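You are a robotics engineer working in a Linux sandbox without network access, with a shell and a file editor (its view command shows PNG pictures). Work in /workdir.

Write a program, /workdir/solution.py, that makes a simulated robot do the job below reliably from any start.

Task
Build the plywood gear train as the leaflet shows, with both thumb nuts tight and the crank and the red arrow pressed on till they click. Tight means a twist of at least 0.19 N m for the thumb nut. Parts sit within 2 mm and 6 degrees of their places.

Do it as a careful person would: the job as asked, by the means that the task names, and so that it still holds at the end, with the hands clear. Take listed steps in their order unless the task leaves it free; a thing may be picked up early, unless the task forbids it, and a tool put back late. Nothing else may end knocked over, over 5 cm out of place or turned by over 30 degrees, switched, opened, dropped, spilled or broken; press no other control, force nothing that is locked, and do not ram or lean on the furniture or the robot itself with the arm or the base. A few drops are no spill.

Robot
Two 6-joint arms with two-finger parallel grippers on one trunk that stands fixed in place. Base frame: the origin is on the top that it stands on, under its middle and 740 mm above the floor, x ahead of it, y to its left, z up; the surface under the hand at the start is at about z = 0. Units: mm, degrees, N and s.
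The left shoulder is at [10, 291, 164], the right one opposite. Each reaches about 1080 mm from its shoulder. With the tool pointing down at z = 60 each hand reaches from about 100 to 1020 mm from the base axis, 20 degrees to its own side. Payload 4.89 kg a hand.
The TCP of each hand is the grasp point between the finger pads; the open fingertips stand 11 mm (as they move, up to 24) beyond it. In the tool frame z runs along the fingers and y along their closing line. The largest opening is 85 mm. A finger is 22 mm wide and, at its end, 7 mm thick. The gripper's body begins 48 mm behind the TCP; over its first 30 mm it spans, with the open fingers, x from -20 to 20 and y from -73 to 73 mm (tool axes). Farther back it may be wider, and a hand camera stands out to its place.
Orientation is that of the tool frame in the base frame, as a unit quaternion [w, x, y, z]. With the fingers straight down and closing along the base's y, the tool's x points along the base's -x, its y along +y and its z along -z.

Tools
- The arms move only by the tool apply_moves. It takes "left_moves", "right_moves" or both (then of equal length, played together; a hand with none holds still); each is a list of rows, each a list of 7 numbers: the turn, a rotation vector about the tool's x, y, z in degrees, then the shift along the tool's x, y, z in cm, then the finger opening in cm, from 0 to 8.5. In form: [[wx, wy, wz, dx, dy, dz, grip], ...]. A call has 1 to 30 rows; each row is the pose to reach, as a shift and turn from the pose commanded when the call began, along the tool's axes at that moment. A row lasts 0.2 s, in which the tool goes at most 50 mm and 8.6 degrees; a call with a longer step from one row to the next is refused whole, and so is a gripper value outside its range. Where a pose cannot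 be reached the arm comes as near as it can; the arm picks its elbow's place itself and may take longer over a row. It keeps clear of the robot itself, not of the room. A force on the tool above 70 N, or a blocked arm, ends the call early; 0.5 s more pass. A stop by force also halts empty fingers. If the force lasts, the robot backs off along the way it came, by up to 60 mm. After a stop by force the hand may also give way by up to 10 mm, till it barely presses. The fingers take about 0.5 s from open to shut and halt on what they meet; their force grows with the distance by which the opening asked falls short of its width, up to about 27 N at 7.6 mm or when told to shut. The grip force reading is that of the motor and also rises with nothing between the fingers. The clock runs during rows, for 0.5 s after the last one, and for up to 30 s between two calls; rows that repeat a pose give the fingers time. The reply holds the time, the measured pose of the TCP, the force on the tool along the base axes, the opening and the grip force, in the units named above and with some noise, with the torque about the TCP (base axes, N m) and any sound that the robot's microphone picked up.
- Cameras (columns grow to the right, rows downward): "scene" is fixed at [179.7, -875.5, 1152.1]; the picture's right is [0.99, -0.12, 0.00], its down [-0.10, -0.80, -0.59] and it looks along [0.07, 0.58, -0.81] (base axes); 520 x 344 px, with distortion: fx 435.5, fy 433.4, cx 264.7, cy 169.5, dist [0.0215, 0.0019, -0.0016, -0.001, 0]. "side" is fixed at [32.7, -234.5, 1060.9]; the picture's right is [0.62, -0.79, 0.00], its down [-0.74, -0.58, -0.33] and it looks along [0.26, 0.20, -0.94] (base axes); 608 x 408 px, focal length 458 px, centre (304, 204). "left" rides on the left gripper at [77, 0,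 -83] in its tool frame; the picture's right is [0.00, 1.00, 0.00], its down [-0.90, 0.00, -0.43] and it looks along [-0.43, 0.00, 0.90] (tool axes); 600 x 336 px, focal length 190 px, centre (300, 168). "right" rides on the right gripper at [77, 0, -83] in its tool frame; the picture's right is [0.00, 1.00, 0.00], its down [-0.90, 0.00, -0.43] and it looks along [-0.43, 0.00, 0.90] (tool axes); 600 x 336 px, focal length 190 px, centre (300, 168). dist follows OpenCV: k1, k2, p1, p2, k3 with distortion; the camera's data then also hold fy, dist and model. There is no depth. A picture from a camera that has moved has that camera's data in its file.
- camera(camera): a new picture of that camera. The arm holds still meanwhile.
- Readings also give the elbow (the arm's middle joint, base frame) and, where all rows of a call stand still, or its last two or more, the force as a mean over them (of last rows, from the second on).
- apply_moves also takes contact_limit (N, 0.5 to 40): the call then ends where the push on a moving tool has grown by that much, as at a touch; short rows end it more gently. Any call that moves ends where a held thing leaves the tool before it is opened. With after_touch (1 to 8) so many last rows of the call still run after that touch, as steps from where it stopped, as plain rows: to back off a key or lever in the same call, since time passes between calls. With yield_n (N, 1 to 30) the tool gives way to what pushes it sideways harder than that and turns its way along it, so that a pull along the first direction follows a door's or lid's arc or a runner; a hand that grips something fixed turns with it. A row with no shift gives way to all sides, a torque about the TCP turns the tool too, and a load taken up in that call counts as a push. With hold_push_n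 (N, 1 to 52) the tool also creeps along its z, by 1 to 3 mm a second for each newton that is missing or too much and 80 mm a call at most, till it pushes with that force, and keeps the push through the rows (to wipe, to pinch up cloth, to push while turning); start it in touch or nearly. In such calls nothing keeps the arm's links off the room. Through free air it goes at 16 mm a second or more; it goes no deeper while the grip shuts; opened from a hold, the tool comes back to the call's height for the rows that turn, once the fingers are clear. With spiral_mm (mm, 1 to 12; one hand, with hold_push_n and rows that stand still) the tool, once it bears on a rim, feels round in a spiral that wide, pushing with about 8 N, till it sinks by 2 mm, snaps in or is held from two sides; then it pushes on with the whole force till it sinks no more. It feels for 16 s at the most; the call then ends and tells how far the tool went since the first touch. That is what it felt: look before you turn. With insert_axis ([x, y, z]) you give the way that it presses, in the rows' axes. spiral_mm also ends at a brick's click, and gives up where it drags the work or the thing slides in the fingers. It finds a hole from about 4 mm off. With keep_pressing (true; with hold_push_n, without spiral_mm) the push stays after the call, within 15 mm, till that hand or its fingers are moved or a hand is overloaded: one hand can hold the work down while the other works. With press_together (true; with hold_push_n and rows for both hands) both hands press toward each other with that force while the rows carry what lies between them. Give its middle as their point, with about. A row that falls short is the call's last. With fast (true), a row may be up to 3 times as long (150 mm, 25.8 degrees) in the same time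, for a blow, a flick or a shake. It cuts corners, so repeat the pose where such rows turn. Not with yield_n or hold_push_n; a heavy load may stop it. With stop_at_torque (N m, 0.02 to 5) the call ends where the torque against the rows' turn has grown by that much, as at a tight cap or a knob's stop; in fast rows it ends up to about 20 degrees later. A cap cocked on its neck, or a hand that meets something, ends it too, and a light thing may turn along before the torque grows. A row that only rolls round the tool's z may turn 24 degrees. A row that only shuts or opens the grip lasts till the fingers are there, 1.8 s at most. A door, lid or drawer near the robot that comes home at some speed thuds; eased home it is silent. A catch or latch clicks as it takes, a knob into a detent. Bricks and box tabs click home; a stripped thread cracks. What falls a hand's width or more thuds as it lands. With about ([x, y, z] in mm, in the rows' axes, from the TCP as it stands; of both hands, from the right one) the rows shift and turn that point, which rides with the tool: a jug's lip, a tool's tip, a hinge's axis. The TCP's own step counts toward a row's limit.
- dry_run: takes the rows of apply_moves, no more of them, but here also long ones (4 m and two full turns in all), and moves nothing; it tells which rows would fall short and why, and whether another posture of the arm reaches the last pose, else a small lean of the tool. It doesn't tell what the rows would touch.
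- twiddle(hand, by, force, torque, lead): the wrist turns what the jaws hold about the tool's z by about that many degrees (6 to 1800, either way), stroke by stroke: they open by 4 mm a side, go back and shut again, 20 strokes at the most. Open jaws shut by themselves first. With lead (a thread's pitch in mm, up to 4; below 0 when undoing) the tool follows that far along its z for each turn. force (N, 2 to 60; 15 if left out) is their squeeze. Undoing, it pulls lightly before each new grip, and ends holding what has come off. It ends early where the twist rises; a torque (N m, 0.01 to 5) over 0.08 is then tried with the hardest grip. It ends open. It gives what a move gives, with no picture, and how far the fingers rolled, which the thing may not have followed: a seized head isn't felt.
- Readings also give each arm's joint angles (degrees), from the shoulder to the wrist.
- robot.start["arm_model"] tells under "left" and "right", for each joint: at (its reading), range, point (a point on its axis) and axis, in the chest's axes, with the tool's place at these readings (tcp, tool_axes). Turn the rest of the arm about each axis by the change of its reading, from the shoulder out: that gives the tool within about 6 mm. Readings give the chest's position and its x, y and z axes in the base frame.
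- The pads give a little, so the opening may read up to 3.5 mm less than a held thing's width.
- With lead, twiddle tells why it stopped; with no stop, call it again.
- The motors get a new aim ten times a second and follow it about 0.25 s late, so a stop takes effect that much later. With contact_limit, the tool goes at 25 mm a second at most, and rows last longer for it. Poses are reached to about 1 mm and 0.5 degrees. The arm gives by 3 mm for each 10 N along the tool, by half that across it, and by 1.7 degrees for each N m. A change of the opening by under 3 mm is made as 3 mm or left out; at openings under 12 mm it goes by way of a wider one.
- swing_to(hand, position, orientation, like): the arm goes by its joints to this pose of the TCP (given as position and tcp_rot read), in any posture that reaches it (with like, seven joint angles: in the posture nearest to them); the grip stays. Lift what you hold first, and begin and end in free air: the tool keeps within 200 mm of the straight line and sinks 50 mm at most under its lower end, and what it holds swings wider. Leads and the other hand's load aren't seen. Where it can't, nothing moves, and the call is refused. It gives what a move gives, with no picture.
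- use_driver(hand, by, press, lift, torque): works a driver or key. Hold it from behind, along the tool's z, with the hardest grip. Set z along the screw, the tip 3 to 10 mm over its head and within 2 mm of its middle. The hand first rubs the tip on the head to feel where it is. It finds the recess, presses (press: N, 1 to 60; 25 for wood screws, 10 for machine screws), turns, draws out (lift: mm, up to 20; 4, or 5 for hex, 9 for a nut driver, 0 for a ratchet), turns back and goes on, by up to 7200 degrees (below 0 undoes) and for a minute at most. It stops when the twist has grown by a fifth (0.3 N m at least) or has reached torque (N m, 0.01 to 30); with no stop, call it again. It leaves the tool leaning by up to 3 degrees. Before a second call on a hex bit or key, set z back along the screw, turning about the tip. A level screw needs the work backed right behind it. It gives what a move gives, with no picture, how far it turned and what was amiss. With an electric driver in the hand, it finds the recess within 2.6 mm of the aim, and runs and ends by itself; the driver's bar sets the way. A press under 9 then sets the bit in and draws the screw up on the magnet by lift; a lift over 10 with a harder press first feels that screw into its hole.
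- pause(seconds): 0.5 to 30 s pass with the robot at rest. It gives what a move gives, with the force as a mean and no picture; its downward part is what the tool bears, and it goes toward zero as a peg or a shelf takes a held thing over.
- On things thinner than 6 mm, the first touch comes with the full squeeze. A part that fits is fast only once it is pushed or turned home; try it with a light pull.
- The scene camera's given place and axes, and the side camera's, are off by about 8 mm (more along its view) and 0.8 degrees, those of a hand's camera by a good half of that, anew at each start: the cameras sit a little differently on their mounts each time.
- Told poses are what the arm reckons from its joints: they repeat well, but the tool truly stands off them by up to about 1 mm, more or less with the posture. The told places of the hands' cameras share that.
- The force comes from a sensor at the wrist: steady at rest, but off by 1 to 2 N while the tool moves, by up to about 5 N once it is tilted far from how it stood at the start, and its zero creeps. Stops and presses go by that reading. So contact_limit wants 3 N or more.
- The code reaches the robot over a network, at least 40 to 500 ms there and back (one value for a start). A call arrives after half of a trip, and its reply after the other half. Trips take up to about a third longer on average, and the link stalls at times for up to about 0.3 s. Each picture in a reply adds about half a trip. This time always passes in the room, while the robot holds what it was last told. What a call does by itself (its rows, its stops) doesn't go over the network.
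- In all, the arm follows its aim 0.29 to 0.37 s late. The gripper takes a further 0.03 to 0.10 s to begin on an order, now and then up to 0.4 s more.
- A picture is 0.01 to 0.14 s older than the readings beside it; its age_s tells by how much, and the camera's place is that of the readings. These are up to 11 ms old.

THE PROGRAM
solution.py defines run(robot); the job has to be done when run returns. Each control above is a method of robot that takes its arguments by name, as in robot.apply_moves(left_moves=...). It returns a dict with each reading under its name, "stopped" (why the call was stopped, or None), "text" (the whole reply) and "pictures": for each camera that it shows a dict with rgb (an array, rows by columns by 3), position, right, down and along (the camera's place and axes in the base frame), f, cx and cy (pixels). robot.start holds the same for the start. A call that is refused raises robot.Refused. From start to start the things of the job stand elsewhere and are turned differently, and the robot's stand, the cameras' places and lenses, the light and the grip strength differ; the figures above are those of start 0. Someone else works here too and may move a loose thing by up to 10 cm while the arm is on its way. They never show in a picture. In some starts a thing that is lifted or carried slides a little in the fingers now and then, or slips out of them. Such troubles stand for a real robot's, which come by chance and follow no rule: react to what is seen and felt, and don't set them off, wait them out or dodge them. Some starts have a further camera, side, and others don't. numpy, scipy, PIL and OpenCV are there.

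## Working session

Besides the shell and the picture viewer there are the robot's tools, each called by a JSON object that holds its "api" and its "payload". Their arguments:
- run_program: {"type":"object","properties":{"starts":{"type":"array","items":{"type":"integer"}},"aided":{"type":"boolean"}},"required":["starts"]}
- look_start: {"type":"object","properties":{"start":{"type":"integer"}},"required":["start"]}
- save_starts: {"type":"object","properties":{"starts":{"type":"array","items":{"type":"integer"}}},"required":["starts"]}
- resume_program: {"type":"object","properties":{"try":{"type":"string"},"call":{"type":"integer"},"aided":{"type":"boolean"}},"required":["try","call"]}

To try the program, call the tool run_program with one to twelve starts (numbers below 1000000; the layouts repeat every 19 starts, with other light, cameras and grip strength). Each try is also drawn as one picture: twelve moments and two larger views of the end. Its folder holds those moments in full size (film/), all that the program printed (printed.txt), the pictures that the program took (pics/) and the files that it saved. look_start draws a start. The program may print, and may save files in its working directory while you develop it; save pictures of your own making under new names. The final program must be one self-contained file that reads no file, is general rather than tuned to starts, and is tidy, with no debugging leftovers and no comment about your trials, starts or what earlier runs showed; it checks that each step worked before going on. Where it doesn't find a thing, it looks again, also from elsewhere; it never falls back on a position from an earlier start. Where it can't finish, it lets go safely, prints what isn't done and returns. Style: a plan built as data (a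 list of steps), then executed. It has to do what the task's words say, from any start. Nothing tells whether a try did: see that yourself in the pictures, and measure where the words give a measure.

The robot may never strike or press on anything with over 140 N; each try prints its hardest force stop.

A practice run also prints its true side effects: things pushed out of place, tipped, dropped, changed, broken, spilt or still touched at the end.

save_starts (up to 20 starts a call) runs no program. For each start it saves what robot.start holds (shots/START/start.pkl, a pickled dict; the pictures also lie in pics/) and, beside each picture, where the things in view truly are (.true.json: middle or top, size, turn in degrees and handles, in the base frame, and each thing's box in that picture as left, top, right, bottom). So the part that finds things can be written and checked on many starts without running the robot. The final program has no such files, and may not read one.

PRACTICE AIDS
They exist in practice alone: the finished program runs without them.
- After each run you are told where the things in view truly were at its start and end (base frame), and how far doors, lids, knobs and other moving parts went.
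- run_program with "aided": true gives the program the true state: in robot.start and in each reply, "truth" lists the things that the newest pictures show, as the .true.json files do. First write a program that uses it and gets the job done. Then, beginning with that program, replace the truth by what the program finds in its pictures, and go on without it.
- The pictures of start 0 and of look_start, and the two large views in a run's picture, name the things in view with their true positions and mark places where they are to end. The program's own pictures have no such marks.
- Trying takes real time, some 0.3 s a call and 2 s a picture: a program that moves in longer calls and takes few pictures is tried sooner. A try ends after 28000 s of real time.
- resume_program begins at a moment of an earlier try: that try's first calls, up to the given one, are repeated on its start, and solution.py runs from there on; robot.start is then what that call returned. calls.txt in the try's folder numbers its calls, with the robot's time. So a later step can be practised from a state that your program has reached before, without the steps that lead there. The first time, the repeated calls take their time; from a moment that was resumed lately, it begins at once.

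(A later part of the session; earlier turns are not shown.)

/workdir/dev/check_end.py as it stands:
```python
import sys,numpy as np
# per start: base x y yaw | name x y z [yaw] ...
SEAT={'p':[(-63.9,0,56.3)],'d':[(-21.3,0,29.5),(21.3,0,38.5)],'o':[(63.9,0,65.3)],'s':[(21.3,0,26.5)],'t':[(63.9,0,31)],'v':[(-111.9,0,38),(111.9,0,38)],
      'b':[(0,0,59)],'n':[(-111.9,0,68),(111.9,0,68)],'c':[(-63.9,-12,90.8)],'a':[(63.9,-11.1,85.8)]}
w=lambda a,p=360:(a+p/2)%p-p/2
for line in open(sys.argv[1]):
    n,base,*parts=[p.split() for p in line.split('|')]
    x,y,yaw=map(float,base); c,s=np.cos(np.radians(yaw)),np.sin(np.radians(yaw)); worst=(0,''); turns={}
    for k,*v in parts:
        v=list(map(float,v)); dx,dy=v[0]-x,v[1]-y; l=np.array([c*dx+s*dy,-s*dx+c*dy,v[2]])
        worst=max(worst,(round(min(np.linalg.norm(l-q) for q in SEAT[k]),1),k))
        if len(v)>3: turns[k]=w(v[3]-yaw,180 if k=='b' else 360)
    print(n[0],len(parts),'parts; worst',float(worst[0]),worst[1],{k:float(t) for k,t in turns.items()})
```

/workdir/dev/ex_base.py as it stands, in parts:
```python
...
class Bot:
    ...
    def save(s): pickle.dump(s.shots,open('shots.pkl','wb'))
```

{"api": "run_program", "payload": {"starts": [350,351,352,353,354,355,356,357,358,359,360,361]}}

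```text
start 350: the program ran to its end; ended at 1539 s after 575 calls; force stops 0; side effects: none; picture: runs/044_start350/film.png
truly, at the start (base frame, mm): gear train base middle [330.0, -49.0, 37.0], turned -45.0 degrees; drive pinion middle [386.0, 360.0, 50.0], turned -77.0 degrees; double gear middle [367.0, 217.0, 24.0], turned -4.0 degrees; double gear middle [177.0, 278.0, 8.0], turned 61.0 degrees; output gear middle [180.0, 135.0, 25.0], turned -31.0 degrees; short spacer middle [210.0, 385.0, 5.0], turned -171.0 degrees; tall spacer middle [291.0, 264.0, 25.0], turned 134.0 degrees; pillar sleeve middle [171.0, -259.0, 18.0], turned 120.0 degrees; pillar sleeve middle [307.0, -331.0, 34.0], turned 137.0 degrees; bridge plate middle [403.0, -356.0, 28.0], turned -96.0 degrees; thumb nut middle [267.0, -217.0, 22.0], turned 41.0 degrees; thumb nut middle [475.0, -369.0, 6.0], turned -3.0 degrees; crank middle [308.0, -381.0, 27.0], turned -66.0 degrees; arrow middle [299.0, -501.0, 6.0], turned 55.0 degrees; gear train leaflet middle [574.0, -11.0, 133.0], turned -91.0 degrees; gear parts board middle [320.0, 240.0, 8.0], turned -90.0 degrees
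truly, at the end (base frame, mm): gear train base middle [328.0, -50.0, 37.0], turned -45.0 degrees; drive pinion middle [283.0, -5.0, 56.0], turned -45.0 degrees; double gear middle [313.0, -35.0, 30.0], turned -45.0 degrees; double gear middle [344.0, -65.0, 39.0], turned 137.0 degrees; output gear middle [374.0, -95.0, 65.0], turned -47.0 degrees; tall spacer middle [374.0, -95.0, 31.0], turned 110.0 degrees; pillar sleeve middle [249.0, 28.0, 38.0], turned -141.0 degrees; pillar sleeve middle [408.0, -129.0, 38.0], turned -20.0 degrees; bridge plate middle [328.0, -51.0, 59.0], turned -45.0 degrees; thumb nut middle [249.0, 29.0, 68.0], turned 169.0 degrees; thumb nut middle [408.0, -129.0, 68.0], turned -14.0 degrees; crank middle [274.0, -14.0, 91.0], turned -45.0 degrees; gear parts board middle [320.0, 240.0, 8.0], turned -90.0 degrees; bridge parts board middle [342.0, -349.0, 13.0], turned -96.0 degrees
the double gear on the second axle: the fingers did not close on the double gear as they should
The gear train is built.

start 351: the program ran to its end; ended at 1437 s after 564 calls; force stops 0; side effects: none; picture: runs/044_start351/film.png
truly, at the start (base frame, mm): gear train base middle [314.0, 50.0, 37.0], turned 76.0 degrees; drive pinion middle [277.0, 507.0, 34.0], turned -142.0 degrees; double gear middle [364.0, 350.0, 24.0], turned -77.0 degrees; double gear middle [174.0, 185.0, 8.0], turned -52.0 degrees; output gear middle [197.0, 415.0, 33.0], turned -161.0 degrees; short spacer middle [394.0, 280.0, 21.0], turned 55.0 degrees; tall spacer middle [300.0, 371.0, 25.0], turned 155.0 degrees; pillar sleeve middle [442.0, -191.0, 18.0], turned -38.0 degrees; pillar sleeve middle [322.0, -203.0, 34.0], turned -90.0 degrees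; bridge plate middle [382.0, -255.0, 28.0], turned -90.0 degrees; thumb nut middle [261.0, -424.0, 6.0], turned 79.0 degrees; thumb nut middle [198.0, -206.0, 6.0], turned 91.0 degrees; crank middle [290.0, -291.0, 27.0], turned -60.0 degrees; arrow middle [172.0, -90.0, 6.0], turned 88.0 degrees; gear train leaflet middle [608.0, 17.0, 133.0], turned -90.0 degrees; gear parts board middle [320.0, 340.0, 8.0], turned -90.0 degrees
truly, at the end (base frame, mm): gear train base middle [312.0, 45.0, 37.0], turned 75.0 degrees; drive pinion middle [295.0, -16.0, 56.0], turned 75.0 degrees; double gear middle [317.0, 66.0, 39.0], turned 74.0 degrees; double gear middle [306.0, 25.0, 30.0], turned 75.0 degrees; output gear middle [329.0, 106.0, 65.0], turned -107.0 degrees; short spacer middle [318.0, 66.0, 27.0], turned 61.0 degrees; tall spacer middle [329.0, 107.0, 31.0], turned -24.0 degrees; pillar sleeve middle [342.0, 153.0, 38.0], turned -131.0 degrees; pillar sleeve middle [282.0, -63.0, 38.0], turned -171.0 degrees; bridge plate middle [312.0, 45.0, 59.0], turned 75.0 degrees; thumb nut middle [342.0, 153.0, 68.0], turned 72.0 degrees; thumb nut middle [282.0, -63.0, 68.0], turned -112.0 degrees; crank middle [307.0, -19.0, 91.0], turned 75.0 degrees; arrow middle [339.0, 104.0, 86.0], turned 75.0 degrees; gear parts board middle [320.0, 340.0, 8.0], turned -90.0 degrees; bridge parts board middle [320.0, -255.0, 13.0], turned -90.0 degrees
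The gear train is built.

start 352: the program ran to its end; ended at 1321 s after 578 calls; force stops 0; side effects: none; picture: runs/044_start352/film.png
truly, at the start (base frame, mm): gear train base middle [295.0, 71.0, 37.0], turned 33.0 degrees; drive pinion middle [334.0, 234.0, 50.0], turned 69.0 degrees; double gear middle [355.0, 390.0, 24.0], turned -108.0 degrees; double gear middle [168.0, 274.0, 8.0], turned -83.0 degrees; output gear middle [415.0, 252.0, 41.0], turned -64.0 degrees; short spacer middle [196.0, 411.0, 5.0], turned 129.0 degrees; tall spacer middle [311.0, 325.0, 25.0], turned -128.0 degrees; pillar sleeve middle [337.0, -389.0, 34.0], turned 17.0 degrees; pillar sleeve middle [287.0, -227.0, 34.0], turned -83.0 degrees; bridge plate middle [392.0, -270.0, 28.0], turned -89.0 degrees; thumb nut middle [198.0, -139.0, 6.0], turned 92.0 degrees; thumb nut middle [370.0, -86.0, 6.0], turned 36.0 degrees; crank middle [300.0, -308.0, 27.0], turned -59.0 degrees; arrow middle [277.0, -181.0, 22.0], turned 106.0 degrees; gear train leaflet middle [585.0, 99.0, 133.0], turned -85.0 degrees; bridge parts board middle [330.0, -271.0, 13.0], turned -89.0 degrees
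truly, at the end (base frame, mm): gear train base middle [295.0, 69.0, 37.0], turned 34.0 degrees; drive pinion middle [242.0, 34.0, 56.0], turned -147.0 degrees; double gear middle [313.0, 81.0, 39.0], turned 35.0 degrees; double gear middle [277.0, 57.0, 30.0], turned -146.0 degrees; output gear middle [348.0, 105.0, 65.0], turned 31.0 degrees; tall spacer middle [348.0, 105.0, 31.0], turned 2.0 degrees; pillar sleeve middle [388.0, 132.0, 38.0], turned -79.0 degrees; pillar sleeve middle [202.0, 7.0, 38.0], turned 54.0 degrees; bridge plate middle [295.0, 69.0, 59.0], turned -146.0 degrees; thumb nut middle [202.0, 7.0, 68.0], turned 92.0 degrees; thumb nut middle [388.0, 132.0, 68.0], turned 94.0 degrees; crank middle [249.0, 24.0, 91.0], turned 34.0 degrees; arrow middle [354.0, 96.0, 86.0], turned 34.0 degrees; gear parts board middle [342.0, 338.0, 8.0], turned -91.0 degrees; bridge parts board middle [330.0, -271.0, 13.0], turned -89.0 degrees
the thumb nut tight on the second post: the thumb nut slipped out of the fingers
The gear train is built.

start 353: the program ran to its end; ended at 1870 s after 774 calls; force stops 0; side effects: none; picture: runs/044_start353/film.png
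truly, at the start (base frame, mm): gear train base middle [268.0, 55.0, 37.0], turned -168.0 degrees; drive pinion middle [413.0, 375.0, 34.0], turned 12.0 degrees; double gear middle [319.0, 384.0, 24.0], turned -79.0 degrees; double gear middle [315.0, 521.0, 17.0], turned -118.0 degrees; output gear middle [388.0, 303.0, 33.0], turned 87.0 degrees; short spacer middle [326.0, 192.0, 5.0], turned -10.0 degrees; tall spacer middle [229.0, 400.0, 25.0], turned -92.0 degrees; pillar sleeve middle [364.0, -77.0, 18.0], turned -53.0 degrees; pillar sleeve middle [295.0, -269.0, 34.0], turned -170.0 degrees; bridge plate middle [332.0, -255.0, 28.0], turned -90.0 degrees; thumb nut middle [396.0, -307.0, 6.0], turned 40.0 degrees; thumb nut middle [410.0, -208.0, 6.0], turned 75.0 degrees; crank middle [246.0, -231.0, 27.0], turned -160.0 degrees; arrow middle [153.0, -221.0, 6.0], turned -151.0 degrees; gear train leaflet middle [523.0, 86.0, 133.0], turned -90.0 degrees; gear parts board middle [274.0, 376.0, 8.0], turned -92.0 degrees
truly, at the end (base frame, mm): gear train base middle [268.0, 53.0, 37.0], turned -168.0 degrees; drive pinion middle [331.0, 66.0, 56.0], turned -168.0 degrees; double gear middle [289.0, 57.0, 30.0], turned 12.0 degrees; double gear middle [247.0, 48.0, 39.0], turned 13.0 degrees; output gear middle [205.0, 39.0, 65.0], turned -170.0 degrees; short spacer middle [247.0, 48.0, 27.0], turned -70.0 degrees; tall spacer middle [205.0, 39.0, 31.0], turned 112.0 degrees; pillar sleeve middle [377.0, 76.0, 38.0], turned 8.0 degrees; pillar sleeve middle [159.0, 30.0, 38.0], turned -145.0 degrees; bridge plate middle [268.0, 53.0, 59.0], turned 12.0 degrees; thumb nut middle [158.0, 29.0, 68.0], turned 130.0 degrees; thumb nut middle [377.0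, 76.0, 68.0], turned 100.0 degrees; crank middle [328.0, 78.0, 91.0], turned -168.0 degrees; arrow middle [203.0, 50.0, 86.0], turned -168.0 degrees; gear parts board middle [274.0, 376.0, 8.0], turned -92.0 degrees; bridge parts board middle [270.0, -255.0, 13.0], turned -90.0 degrees
the thumb nut tight on the second post: the thumb nut slipped out of the fingers
the thumb nut tight on the second post: the thumb nut slipped out of the fingers
the thumb nut tight on the second post: the thumb nut slipped out of the fingers
the arrow pressed on the output gear: the arrow slipped out of the fingers
The gear train is built.

start 354: the program ran to its end; ended at 1311 s after 567 calls; force stops 0; side effects: none; picture: runs/044_start354/film.png
truly, at the start (base frame, mm): gear train base middle [321.0, -31.0, 37.0], turned -154.0 degrees; drive pinion middle [382.0, 399.0, 34.0], turned -96.0 degrees; double gear middle [354.0, 194.0, 24.0], turned -6.0 degrees; double gear middle [232.0, 387.0, 17.0], turned -113.0 degrees; output gear middle [258.0, 170.0, 41.0], turned -78.0 degrees; short spacer middle [404.0, 270.0, 5.0], turned 23.0 degrees; tall spacer middle [298.0, 275.0, 25.0], turned 8.0 degrees; pillar sleeve middle [431.0, -357.0, 18.0], turned 148.0 degrees; pillar sleeve middle [334.0, -377.0, 34.0], turned 76.0 degrees; bridge plate middle [374.0, -380.0, 28.0], turned -92.0 degrees; thumb nut middle [211.0, -426.0, 12.0], turned 62.0 degrees; thumb nut middle [220.0, -185.0, 6.0], turned -50.0 degrees; crank middle [277.0, -365.0, 27.0], turned 18.0 degrees; arrow middle [440.0, -204.0, 6.0], turned 118.0 degrees; gear train leaflet middle [602.0, -36.0, 133.0], turned -85.0 degrees; gear parts board middle [302.0, 247.0, 8.0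], turned -85.0 degrees
truly, at the end (base frame, mm): gear train base middle [320.0, -31.0, 37.0], turned -154.0 degrees; drive pinion middle [377.0, -3.0, 56.0], turned -153.0 degrees; double gear middle [339.0, -22.0, 30.0], turned -154.0 degrees; double gear middle [301.0, -41.0, 39.0], turned 27.0 degrees; output gear middle [263.0, -60.0, 65.0], turned 25.0 degrees; tall spacer middle [263.0, -60.0, 31.0], turned 30.0 degrees; pillar sleeve middle [421.0, 18.0, 38.0], turned -179.0 degrees; pillar sleeve middle [220.0, -81.0, 38.0], turned 95.0 degrees; bridge plate middle [320.0, -31.0, 59.0], turned -153.0 degrees; thumb nut middle [220.0, -81.0, 68.0], turned -146.0 degrees; thumb nut middle [421.0, 18.0, 68.0], turned 162.0 degrees; crank middle [372.0, 8.0, 91.0], turned -153.0 degrees; arrow middle [258.0, -50.0, 86.0], turned -153.0 degrees; bridge parts board middle [312.0, -377.0, 13.0], turned -92.0 degrees; gear parts board middle [302.0, 247.0, 8.0], turned -85.0 degrees
The gear train is built.

start 355: the program ran to its end; ended at 1435 s after 566 calls; force stops 0; side effects: none; picture: runs/044_start355/film.png
truly, at the start (base frame, mm): gear train base middle [320.0, 95.0, 37.0], turned -90.0 degrees; drive pinion middle [438.0, 544.0, 34.0], turned -117.0 degrees; double gear middle [364.0, 400.0, 24.0], turned -77.0 degrees; double gear middle [351.0, 558.0, 8.0], turned 98.0 degrees; output gear middle [210.0, 215.0, 25.0], turned -138.0 degrees; short spacer middle [397.0, 297.0, 21.0], turned 27.0 degrees; tall spacer middle [275.0, 387.0, 25.0], turned -88.0 degrees; pillar sleeve middle [250.0, -189.0, 34.0], turned 131.0 degrees; pillar sleeve middle [309.0, -146.0, 34.0], turned -87.0 degrees; bridge plate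 middle [372.0, -194.0, 28.0], turned -87.0 degrees; thumb nut middle [283.0, -390.0, 6.0], turned -24.0 degrees; thumb nut middle [183.0, -160.0, 6.0], turned -156.0 degrees; crank middle [282.0, -236.0, 27.0], turned -57.0 degrees; arrow middle [414.0, -10.0, 6.0], turned -80.0 degrees; gear train leaflet middle [581.0, 140.0, 133.0], turned -89.0 degrees; gear parts board middle [320.0, 390.0, 8.0], turned -90.0 degrees
truly, at the end (base frame, mm): gear train base middle [318.0, 95.0, 37.0], turned -90.0 degrees; drive pinion middle [318.0, 158.0, 56.0], turned -92.0 degrees; double gear middle [317.0, 116.0, 30.0], turned -91.0 degrees; double gear middle [318.0, 73.0, 39.0], turned -86.0 degrees; output gear middle [317.0, 30.0, 65.0], turned 89.0 degrees; short spacer middle [318.0, 73.0, 27.0], turned 110.0 degrees; tall spacer middle [317.0, 31.0, 31.0], turned 180.0 degrees; pillar sleeve middle [318.0, -17.0, 38.0], turned 67.0 degrees; pillar sleeve middle [318.0, 206.0, 38.0], turned -155.0 degrees; bridge plate middle [317.0, 94.0, 59.0], turned 90.0 degrees; thumb nut middle [317.0, -17.0, 68.0], turned 114.0 degrees; thumb nut middle [318.0, 207.0, 68.0], turned -71.0 degrees; crank middle [306.0, 159.0, 91.0], turned -92.0 degrees; arrow middle [306.0, 31.0, 86.0], turned -91.0 degrees; gear parts board middle [320.0, 390.0, 8.0], turned -90.0 degrees; bridge parts board middle [310.0, -198.0, 13.0], turned -87.0 degrees
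The gear train is built.

start 356: the program ran to its end; ended at 1459 s after 602 calls; force stops 0; side effects: none; picture: runs/044_start356/film.png
truly, at the start (base frame, mm): gear train base middle [281.0, -86.0, 37.0], turned -6.0 degrees; drive pinion middle [478.0, 236.0, 34.0], turned 170.0 degrees; double gear middle [308.0, 198.0, 24.0], turned 85.0 degrees; double gear middle [186.0, 55.0, 8.0], turned 53.0 degrees; output gear middle [153.0, 324.0, 25.0], turned 159.0 degrees; short spacer middle [222.0, 242.0, 21.0], turned 112.0 degrees; tall spacer middle [272.0, 286.0, 25.0], turned -161.0 degrees; pillar sleeve middle [448.0, -435.0, 18.0], turned -55.0 degrees; pillar sleeve middle [325.0, -316.0, 34.0], turned 6.0 degrees; bridge plate middle [368.0, -323.0, 28.0], turned -92.0 degrees; thumb nut middle [445.0, -267.0, 6.0], turned -138.0 degrees; thumb nut middle [190.0, -242.0, 6.0], turned 148.0 degrees; crank middle [274.0, -355.0, 27.0], turned -62.0 degrees; arrow middle [243.0, -441.0, 22.0], turned 103.0 degrees; gear train leaflet middle [601.0, -94.0, 133.0], turned -91.0 degrees; bridge parts board middle [306.0, -320.0, 13.0], turned -92.0 degrees
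truly, at the end (base frame, mm): gear train base middle [280.0, -88.0, 37.0], turned -6.0 degrees; drive pinion middle [216.0, -82.0, 56.0], turned -7.0 degrees; double gear middle [301.0, -90.0, 39.0], turned -5.0 degrees; double gear middle [259.0, -86.0, 30.0], turned 174.0 degrees; output gear middle [343.0, -95.0, 65.0], turned -9.0 degrees; short spacer middle [301.0, -91.0, 27.0], turned 62.0 degrees; tall spacer middle [344.0, -95.0, 31.0], turned -29.0 degrees; pillar sleeve middle [391.0, -100.0, 38.0], turned 88.0 degrees; pillar sleeve middle [169.0, -76.0, 38.0], turned 62.0 degrees; bridge plate middle [280.0, -89.0, 59.0], turned 174.0 degrees; thumb nut middle [169.0, -76.0, 68.0], turned 107.0 degrees; thumb nut middle [391.0, -100.0, 68.0], turned -8.0 degrees; crank middle [215.0, -94.0, 91.0], turned -7.0 degrees; arrow middle [342.0, -106.0, 86.0], turned -6.0 degrees; gear parts board middle [308.0, 259.0, 8.0], turned -73.0 degrees; bridge parts board middle [306.0, -320.0, 13.0], turned -92.0 degrees
the short spacer on the third axle: the fingers did not close on the short spacer as they should
The gear train is built.

start 357: the program ran to its end; ended at 1513 s after 636 calls; force stops 0; side effects: none; picture: runs/044_start357/film.png
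truly, at the start (base frame, mm): gear train base middle [311.0, 139.0, 37.0], turned -97.0 degrees; drive pinion middle [155.0, 544.0, 11.0], turned -88.0 degrees; double gear middle [364.0, 450.0, 24.0], turned -77.0 degrees; double gear middle [180.0, 290.0, 8.0], turned 85.0 degrees; output gear middle [305.0, 349.0, 41.0], turned 33.0 degrees; short spacer middle [357.0, 583.0, 5.0], turned -24.0 degrees; tall spacer middle [297.0, 467.0, 25.0], turned -124.0 degrees; pillar sleeve middle [452.0, -228.0, 18.0], turned -74.0 degrees; pillar sleeve middle [318.0, -108.0, 34.0], turned -92.0 degrees; bridge plate middle [377.0, -162.0, 28.0], turned -92.0 degrees; thumb nut middle [318.0, -67.0, 22.0], turned 167.0 degrees; thumb nut middle [215.0, -165.0, 11.0], turned 112.0 degrees; crank middle [318.0, -204.0, 27.0], turned -58.0 degrees; arrow middle [432.0, -100.0, 6.0], turned 46.0 degrees; gear train leaflet middle [603.0, 127.0, 133.0], turned -94.0 degrees; gear parts board middle [320.0, 440.0, 8.0], turned -90.0 degrees
truly, at the end (base frame, mm): gear train base middle [308.0, 139.0, 37.0], turned -96.0 degrees; drive pinion middle [315.0, 202.0, 56.0], turned 84.0 degrees; double gear middle [306.0, 118.0, 39.0], turned -94.0 degrees; double gear middle [311.0, 160.0, 30.0], turned 85.0 degrees; output gear middle [301.0, 75.0, 65.0], turned 82.0 degrees; tall spacer middle [301.0, 75.0, 31.0], turned 67.0 degrees; pillar sleeve middle [296.0, 28.0, 38.0], turned 107.0 degrees; pillar sleeve middle [320.0, 250.0, 38.0], turned 162.0 degrees; bridge plate middle [309.0, 139.0, 59.0], turned -96.0 degrees; thumb nut middle [320.0, 250.0, 68.0], turned -68.0 degrees; thumb nut middle [296.0, 27.0, 68.0], turned 43.0 degrees; crank middle [303.0, 204.0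, 91.0], turned -96.0 degrees; arrow middle [291.0, 77.0, 86.0], turned -97.0 degrees; gear parts board middle [320.0, 440.0, 8.0], turned -90.0 degrees; bridge parts board middle [315.0, -160.0, 13.0], turned -92.0 degrees
the crank pressed on the drive pinion: the fingers did not close on the crank as they should
The gear train is built.

start 358: the program ran to its end; ended at 1442 s after 541 calls; force stops 0; side effects: none; picture: runs/044_start358/film.png
truly, at the start (base frame, mm): gear train base middle [324.0, 62.0, 37.0], turned -2.0 degrees; drive pinion middle [250.0, 165.0, 34.0], turned -178.0 degrees; double gear middle [346.0, 356.0, 24.0], turned -81.0 degrees; double gear middle [180.0, 364.0, 8.0], turned 55.0 degrees; output gear middle [380.0, 245.0, 41.0], turned -161.0 degrees; short spacer middle [465.0, 427.0, 5.0], turned -157.0 degrees; tall spacer middle [274.0, 365.0, 25.0], turned 180.0 degrees; pillar sleeve middle [370.0, -50.0, 18.0], turned 12.0 degrees; pillar sleeve middle [315.0, -241.0, 34.0], turned -59.0 degrees; bridge plate middle [361.0, -269.0, 28.0], turned -90.0 degrees; thumb nut middle [172.0, -120.0, 6.0], turned 4.0 degrees; thumb nut middle [431.0, -238.0, 6.0], turned 5.0 degrees; crank middle [296.0, -280.0, 27.0], turned -83.0 degrees; arrow middle [307.0, -143.0, 22.0], turned -156.0 degrees; gear train leaflet middle [612.0, 96.0, 133.0], turned -90.0 degrees; gear parts board middle [301.0, 348.0, 8.0], turned -94.0 degrees
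truly, at the end (base frame, mm): gear train base middle [323.0, 60.0, 37.0], turned -1.0 degrees; drive pinion middle [259.0, 61.0, 56.0], turned 178.0 degrees; double gear middle [302.0, 61.0, 30.0], turned -1.0 degrees; double gear middle [344.0, 59.0, 39.0], turned 178.0 degrees; output gear middle [387.0, 58.0, 65.0], turned 177.0 degrees; short spacer middle [345.0, 59.0, 27.0], turned -22.0 degrees; tall spacer middle [387.0, 58.0, 31.0], turned 41.0 degrees; pillar sleeve middle [211.0, 63.0, 38.0], turned 85.0 degrees; pillar sleeve middle [435.0, 57.0, 38.0], turned 68.0 degrees; bridge plate middle [323.0, 60.0, 59.0], turned 178.0 degrees; thumb nut middle [211.0, 63.0, 68.0], turned -45.0 degrees; thumb nut middle [435.0, 57.0, 68.0], turned -150.0 degrees; crank middle [259.0, 49.0, 91.0], turned -2.0 degrees; arrow middle [387.0, 47.0, 86.0], turned -2.0 degrees; gear parts board middle [301.0, 348.0, 8.0], turned -94.0 degrees; bridge parts board middle [299.0, -269.0, 13.0], turned -90.0 degrees
the output gear on the fourth axle: the output gear seems to have moved
The gear train is built.

start 359: the program ran to its end; ended at 1481 s after 591 calls; force stops 0; side effects: none; picture: runs/044_start359/film.png
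truly, at the start (base frame, mm): gear train base middle [322.0, -9.0, 37.0], turned -99.0 degrees; drive pinion middle [465.0, 244.0, 34.0], turned 26.0 degrees; double gear middle [364.0, 300.0, 24.0], turned -77.0 degrees; double gear middle [201.0, 301.0, 15.0], turned -75.0 degrees; output gear middle [407.0, 176.0, 41.0], turned 2.0 degrees; short spacer middle [242.0, 458.0, 5.0], turned 131.0 degrees; tall spacer middle [274.0, 312.0, 25.0], turned -90.0 degrees; pillar sleeve middle [421.0, -155.0, 18.0], turned -84.0 degrees; pillar sleeve middle [324.0, -284.0, 34.0], turned -147.0 degrees; bridge plate middle [408.0, -311.0, 28.0], turned -82.0 degrees; thumb nut middle [339.0, -430.0, 22.0], turned 1.0 degrees; thumb nut middle [230.0, -343.0, 6.0], turned -37.0 degrees; crank middle [322.0, -360.0, 27.0], turned -52.0 degrees; arrow middle [193.0, -392.0, 6.0], turned 27.0 degrees; gear train leaflet middle [595.0, -20.0, 133.0], turned -96.0 degrees; gear parts board middle [320.0, 290.0, 8.0], turned -90.0 degrees
truly, at the end (base frame, mm): gear train base middle [319.0, -9.0, 37.0], turned -99.0 degrees; drive pinion middle [329.0, 54.0, 56.0], turned -98.0 degrees; double gear middle [323.0, 12.0, 30.0], turned 82.0 degrees; double gear middle [316.0, -30.0, 39.0], turned -97.0 degrees; output gear middle [310.0, -72.0, 65.0], turned 81.0 degrees; short spacer middle [316.0, -30.0, 27.0], turned 83.0 degrees; tall spacer middle [310.0, -72.0, 31.0], turned -4.0 degrees; pillar sleeve middle [336.0, 102.0, 38.0], turned -53.0 degrees; pillar sleeve middle [302.0, -119.0, 38.0], turned 149.0 degrees; bridge plate middle [319.0, -9.0, 59.0], turned 81.0 degrees; thumb nut middle [302.0, -120.0, 68.0], turned -70.0 degrees; thumb nut middle [336.0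, 102.0, 68.0], turned 129.0 degrees; crank middle [317.0, 56.0, 91.0], turned -98.0 degrees; arrow middle [299.0, -70.0, 86.0], turned -99.0 degrees; gear parts board middle [320.0, 290.0, 8.0], turned -90.0 degrees; bridge parts board middle [347.0, -320.0, 13.0], turned -82.0 degrees
The gear train is built.

start 360: the program ran to its end; ended at 1483 s after 587 calls; force stops 0; side effects: none; picture: runs/044_start360/film.png
truly, at the start (base frame, mm): gear train base middle [287.0, -57.0, 37.0], turned 67.0 degrees; drive pinion middle [461.0, 188.0, 34.0], turned -166.0 degrees; double gear middle [364.0, 250.0, 24.0], turned -77.0 degrees; double gear middle [235.0, 144.0, 24.0], turned 111.0 degrees; output gear middle [368.0, 160.0, 41.0], turned -90.0 degrees; short spacer middle [433.0, 107.0, 5.0], turned -31.0 degrees; tall spacer middle [273.0, 292.0, 25.0], turned 105.0 degrees; pillar sleeve middle [467.0, -356.0, 18.0], turned -105.0 degrees; pillar sleeve middle [336.0, -303.0, 34.0], turned -87.0 degrees; bridge plate middle [398.0, -352.0, 28.0], turned -87.0 degrees; thumb nut middle [183.0, -270.0, 6.0], turned -165.0 degrees; thumb nut middle [208.0, -391.0, 6.0], turned -168.0 degrees; crank middle [331.0, -354.0, 27.0], turned 104.0 degrees; arrow middle [289.0, -553.0, 6.0], turned -15.0 degrees; gear train leaflet middle [614.0, -39.0, 133.0], turned -90.0 degrees; gear parts board middle [320.0, 240.0, 8.0], turned -90.0 degrees
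truly, at the end (base frame, mm): gear train base middle [286.0, -56.0, 37.0], turned 66.0 degrees; drive pinion middle [260.0, -115.0, 56.0], turned 66.0 degrees; double gear middle [294.0, -37.0, 39.0], turned 66.0 degrees; double gear middle [277.0, -76.0, 30.0], turned -113.0 degrees; output gear middle [311.0, 2.0, 65.0], turned 65.0 degrees; pillar sleeve middle [331.0, 46.0, 38.0], turned 131.0 degrees; pillar sleeve middle [241.0, -159.0, 38.0], turned -119.0 degrees; bridge plate middle [286.0, -57.0, 59.0], turned -114.0 degrees; thumb nut middle [241.0, -159.0, 68.0], turned 151.0 degrees; thumb nut middle [330.0, 46.0, 68.0], turned 152.0 degrees; crank middle [271.0, -120.0, 91.0], turned 66.0 degrees; arrow middle [321.0, -3.0, 86.0], turned 66.0 degrees; bridge parts board middle [336.0, -356.0, 13.0], turned -87.0 degrees; gear parts board middle [320.0, 240.0, 8.0], turned -90.0 degrees
the pillar sleeve on the first post: the fingers did not close on the pillar sleeve as they should
the thumb nut tight on the second post: neither hand could take the thumb nut where it lay
the thumb nut tight on the second post: the thumb nut slipped out of the fingers
The gear train is built.

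start 361: the program ran to its end; ended at 1319 s after 572 calls; force stops 0; side effects: none; picture: runs/044_start361/film.png
truly, at the start (base frame, mm): gear train base middle [287.0, -39.0, 37.0], turned 170.0 degrees; drive pinion middle [475.0, 195.0, 34.0], turned 13.0 degrees; double gear middle [359.0, 255.0, 24.0], turned -25.0 degrees; double gear middle [391.0, 140.0, 24.0], turned 80.0 degrees; output gear middle [177.0, 340.0, 25.0], turned -135.0 degrees; short spacer middle [320.0, 415.0, 5.0], turned 49.0 degrees; tall spacer middle [295.0, 263.0, 25.0], turned -92.0 degrees; pillar sleeve middle [192.0, -252.0, 18.0], turned -161.0 degrees; pillar sleeve middle [319.0, -353.0, 34.0], turned 39.0 degrees; bridge plate middle [409.0, -360.0, 28.0], turned -83.0 degrees; thumb nut middle [204.0, -346.0, 6.0], turned -174.0 degrees; thumb nut middle [240.0, -482.0, 6.0], turned 131.0 degrees; crank middle [325.0, -403.0, 27.0], turned 46.0 degrees; arrow middle [248.0, -205.0, 6.0], turned 107.0 degrees; gear train leaflet middle [576.0, -71.0, 133.0], turned -88.0 degrees; bridge parts board middle [347.0, -367.0, 13.0], turned -83.0 degrees
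truly, at the end (base frame, mm): gear train base middle [285.0, -42.0, 37.0], turned 170.0 degrees; drive pinion middle [348.0, -53.0, 56.0], turned 170.0 degrees; double gear middle [264.0, -38.0, 39.0], turned 172.0 degrees; double gear middle [306.0, -45.0, 30.0], turned -10.0 degrees; output gear middle [222.0, -31.0, 65.0], turned 168.0 degrees; tall spacer middle [222.0, -31.0, 31.0], turned 9.0 degrees; pillar sleeve middle [396.0, -61.0, 38.0], turned -166.0 degrees; pillar sleeve middle [175.0, -23.0, 38.0], turned 146.0 degrees; bridge plate middle [285.0, -42.0, 59.0], turned 170.0 degrees; thumb nut middle [395.0, -61.0, 68.0], turned 156.0 degrees; thumb nut middle [175.0, -23.0, 68.0], turned -161.0 degrees; crank middle [350.0, -41.0, 91.0], turned 170.0 degrees; arrow middle [224.0, -20.0, 86.0], turned 170.0 degrees; bridge parts board middle [347.0, -367.0, 13.0], turned -83.0 degrees; gear parts board middle [340.0, 239.0, 8.0], turned -92.0 degrees
The gear train is built.
```

```bash
cd /workdir && md5sum solution.py runs/044_start350/solution.py && cat > /tmp/e44.txt <<'E'
350|328 -50 -45|p 283 -5 56|d 313 -35 30|d 344 -65 39|o 374 -95 65|t 374 -95 31|v 249 28 38|v 408 -129 38|b 328 -51 59 -45|n 249 29 68|n 408 -129 68|c 274 -14 91 -45
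351|312 45 75|p 295 -16 56|d 317 66 39|d 306 25 30|o 329 106 65|s 318 66 27|t 329 107 31|v 342 153 38|v 282 -63 38|b 312 45 59 75|n 342 153 68|n 282 -63 68|c 307 -19 91 75|a 339 104 86 75
352|295 69 34|p 242 34 56|d 313 81 39|d 277 57 30|o 348 105 65|t 348 105 31|v 388 132 38|v 202 7 38|b 295 69 59 -146|n 202 7 68|n 388 132 68|c 249 24 91 34|a 354 96 86 34
353|268 53 -168|p 331 66 56|d 289 57 30|d 247 48 39|o 205 39 65|s 247 48 27|t 205 39 31|v 377 76 38|v 159 30 38|b 268 53 59 12|n 158 29 68|n 377 76 68|c 328 78 91 -168|a 203 50 86 -168
354|320 -31 -154|p 377 -3 56|d 339 -22 30|d 301 -41 39|o 263 -60 65|t 263 -60 31|v 421 18 38|v 220 -81 38|b 320 -31 59 -153|n 220 -81 68|n 421 18 68|c 372 8 91 -153|a 258 -50 86 -153
355|318 95 -90|p 318 158 56|d 317 116 30|d 318 73 39|o 317 30 65|s 318 73 27|t 317 31 31|v 318 -17 38|v 318 206 38|b 317 94 59 90|n 317 -17 68|n 318 207 68|c 306 159 91 -92|a 306 31 86 -91
356|280 -88 -6|p 216 -82 56|d 301 -90 39|d 259 -86 30|o 343 -95 65|s 301 -91 27|t 344 -95 31|v 391 -100 38|v 169 -76 38|b 280 -89 59 174|n 169 -76 68|n 391 -100 68|c 215 -94 91 -7|a 342 -106 86 -6
357|308 139 -96|p 315 202 56|d 306 118 39|d 311 160 30|o 301 75 65|t 301 75 31|v 296 28 38|v 320 250 38|b 309 139 59 -96|n 320 250 68|n 296 27 68|c 303 204 91 -96|a 291 77 86 -97
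358|323 60 -1|p 259 61 56|d 302 61 30|d 344 59 39|o 387 58 65|s 345 59 27|t 387 58 31|v 211 63 38|v 435 57 38|b 323 60 59 178|n 211 63 68|n 435 57 68|c 259 49 91 -2|a 387 47 86 -2
359|319 -9 -99|p 329 54 56|d 323 12 30|d 316 -30 39|o 310 -72 65|s 316 -30 27|t 310 -72 31|v 336 102 38|v 302 -119 38|b 319 -9 59 81|n 302 -120 68|n 336 102 68|c 317 56 91 -98|a 299 -70 86 -99
360|286 -56 66|p 260 -115 56|d 294 -37 39|d 277 -76 30|o 311 2 65|v 331 46 38|v 241 -159 38|b 286 -57 59 -114|n 241 -159 68|n 330 46 68|c 271 -120 91 66|a 321 -3 86 66
361|285 -42 170|p 348 -53 56|d 264 -38 39|d 306 -45 30|o 222 -31 65|t 222 -31 31|v 396 -61 38|v 175 -23 38|b 285 -42 59 170|n 395 -61 68|n 175 -23 68|c 350 -41 91 170|a 224 -20 86 170
E
python dev/check_end.py /tmp/e44.txt; python - <<'E'
from PIL import Image, ImageDraw
import glob,os
W,H=600,336
im=Image.new('RGB',(W*3,H*3))
for r,s in enumerate((350,353,360)):
    fs=[f for f in sorted(glob.glob(f'runs/044_start{s}/pics/*.png')) if 'left' in f or 'right' in f][-6:]
    for i,f in enumerate((fs[0],fs[2],fs[4])):
        t=Image.open(f).convert('RGB'); ImageDraw.Draw(t).text((4,4),f'{s} '+os.path.basename(f),fill=(255,255,0)); im.paste(t,(i*W,r*H))
im.save('v/end044.png')
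E
```

```text
aa653674eb8441e209b854dea92b8d6a  solution.py
aa653674eb8441e209b854dea92b8d6a  runs/044_start350/solution.py
350 11 parts; worst 1.1 v {'b': 0.0, 'c': 0.0}
351 13 parts; worst 1.0 v {'b': 0.0, 'c': 0.0, 'a': 0.0}
352 12 parts; worst 0.8 p {'b': 0.0, 'c': 0.0, 'a': 0.0}
353 13 parts; worst 0.9 t {'b': 0.0, 'c': 0.0, 'a': 0.0}
354 12 parts; worst 1.1 v {'b': 1.0, 'c': 1.0, 'a': 1.0}
355 13 parts; worst 1.5 o {'b': 0.0, 'c': -2.0, 'a': -1.0}
356 13 parts; worst 1.0 b {'b': 0.0, 'c': -1.0, 'a': 0.0}
357 12 parts; worst 1.0 b {'b': 0.0, 'c': 0.0, 'a': -1.0}
358 13 parts; worst 1.1 v {'b': -1.0, 'c': -1.0, 'a': -1.0}
359 13 parts; worst 1.1 a {'b': 0.0, 'c': 1.0, 'a': 0.0}
360 11 parts; worst 1.5 n {'b': 0.0, 'c': 0.0, 'a': 0.0}
361 12 parts; worst 0.9 v {'b': 0.0, 'c': 0.0, 'a': 0.0}
```

View /workdir/v/end044.png

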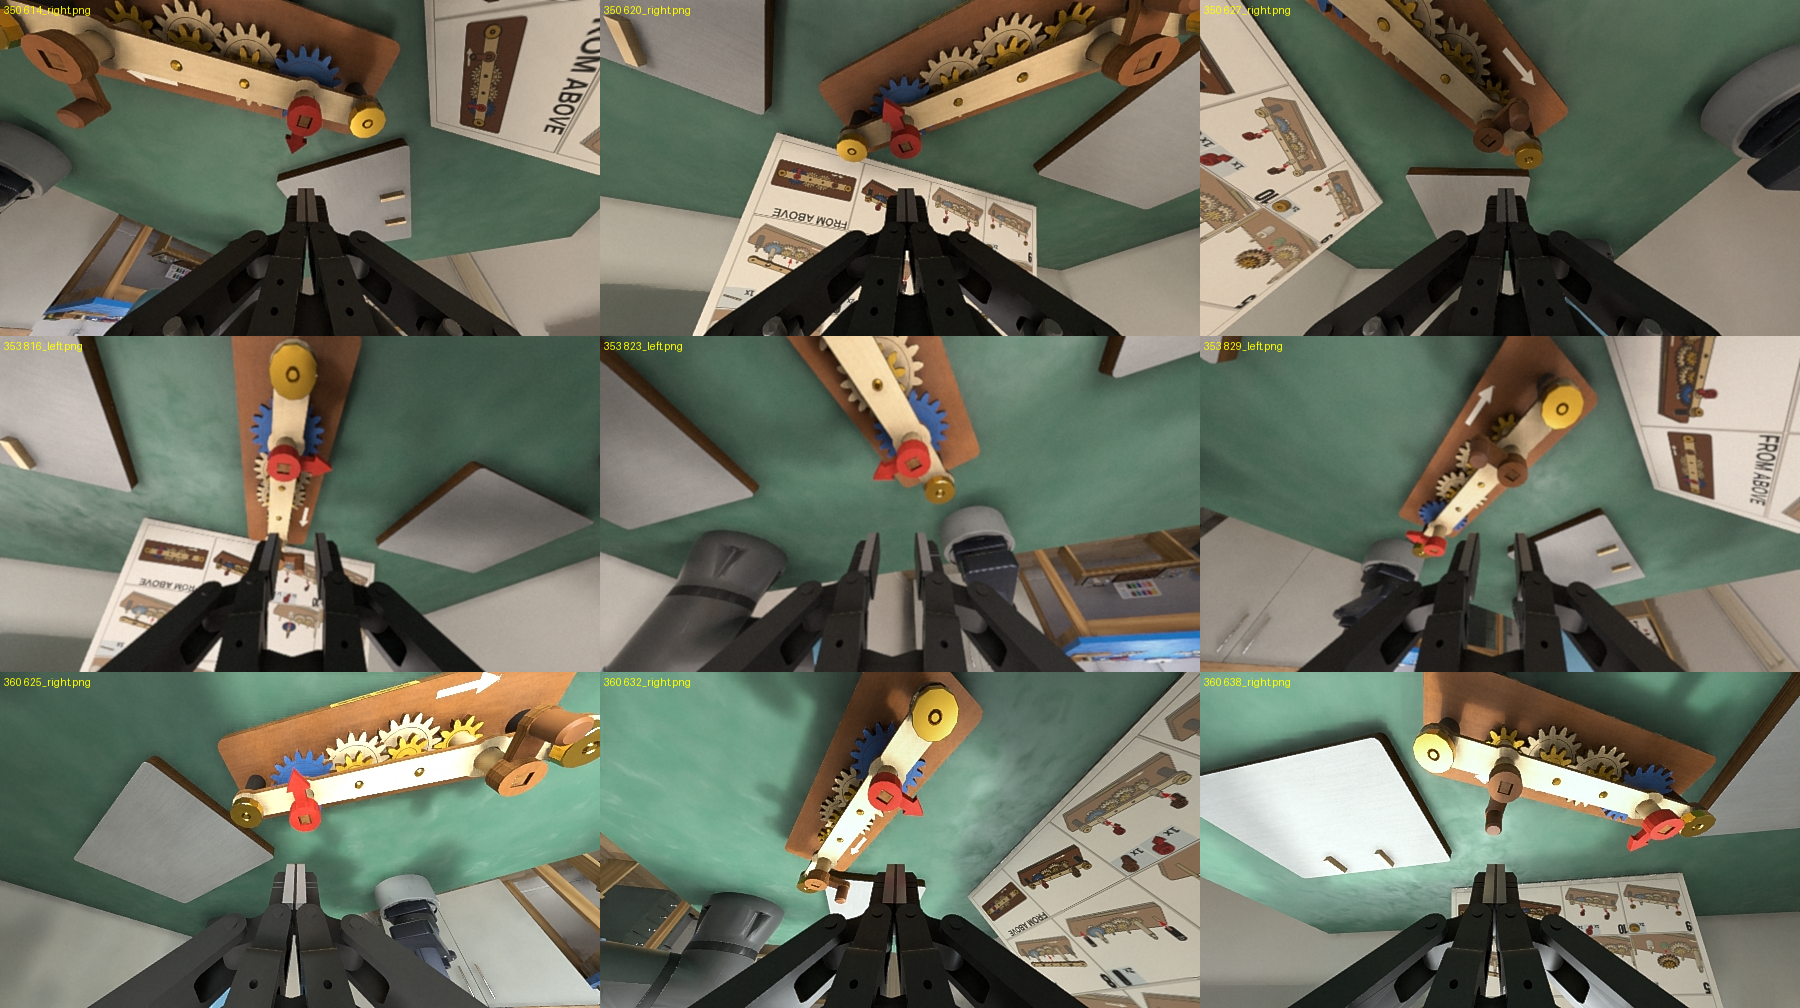

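```bash
cd /workdir && for s in 353 360; do grep -n twiddle runs/044_start$s/calls.txt | tr '\n' ';'; echo; done; python - <<'E'
from PIL import Image, ImageDraw
import glob,os,re
for s in (353,360):
    d=f'runs/044_start{s}/'
    calls=[l.split() for l in open(d+'calls.txt') if l[0].isdigit()]
    cams=[int(c[0]) for c in calls if c[-1]=='camera']; tw=[int(c[0]) for c in calls if c[-1]=='twiddle']
    fs=[f for f in sorted(glob.glob(d+'pics/*.png')) if ('left' in f or 'right' in f) and not os.path.basename(f).startswith('000')][-len(cams):]
    gap=max(zip(tw,tw[1:]),key=lambda p:p[1]-p[0])
    sel=[(n,f) for n,f in zip(cams,fs) if gap[0]<n<gap[1]]
    print(s,gap,len(sel)); W,H=330,185; rows=(len(sel)+5)//6
    im=Image.new('RGB',(W*6,H*rows))
    for i,(n,f) in enumerate(sel):
        t=Image.open(f).convert('RGB').resize((W,H),Image.LANCZOS); ImageDraw.Draw(t).text((4,4),f'{s} call {n}',fill=(255,255,0)); im.paste(t,((i%6)*W,(i//6)*H))
    im.save(f'v/nut{s}.png')
E
```

```text
351:351 772.0 s twiddle;352:352 821.4 s twiddle;353:353 856.4 s twiddle;574:574 1369.3 s twiddle;575:575 1431.5 s twiddle;576:576 1465.4 s twiddle;
363:363 812.4 s twiddle;364:364 873.9 s twiddle;365:365 898.3 s twiddle;465:465 1136.4 s twiddle;466:466 1195.9 s twiddle;467:467 1230.4 s twiddle;
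353 (353, 574) 52
360 (365, 465) 25
```

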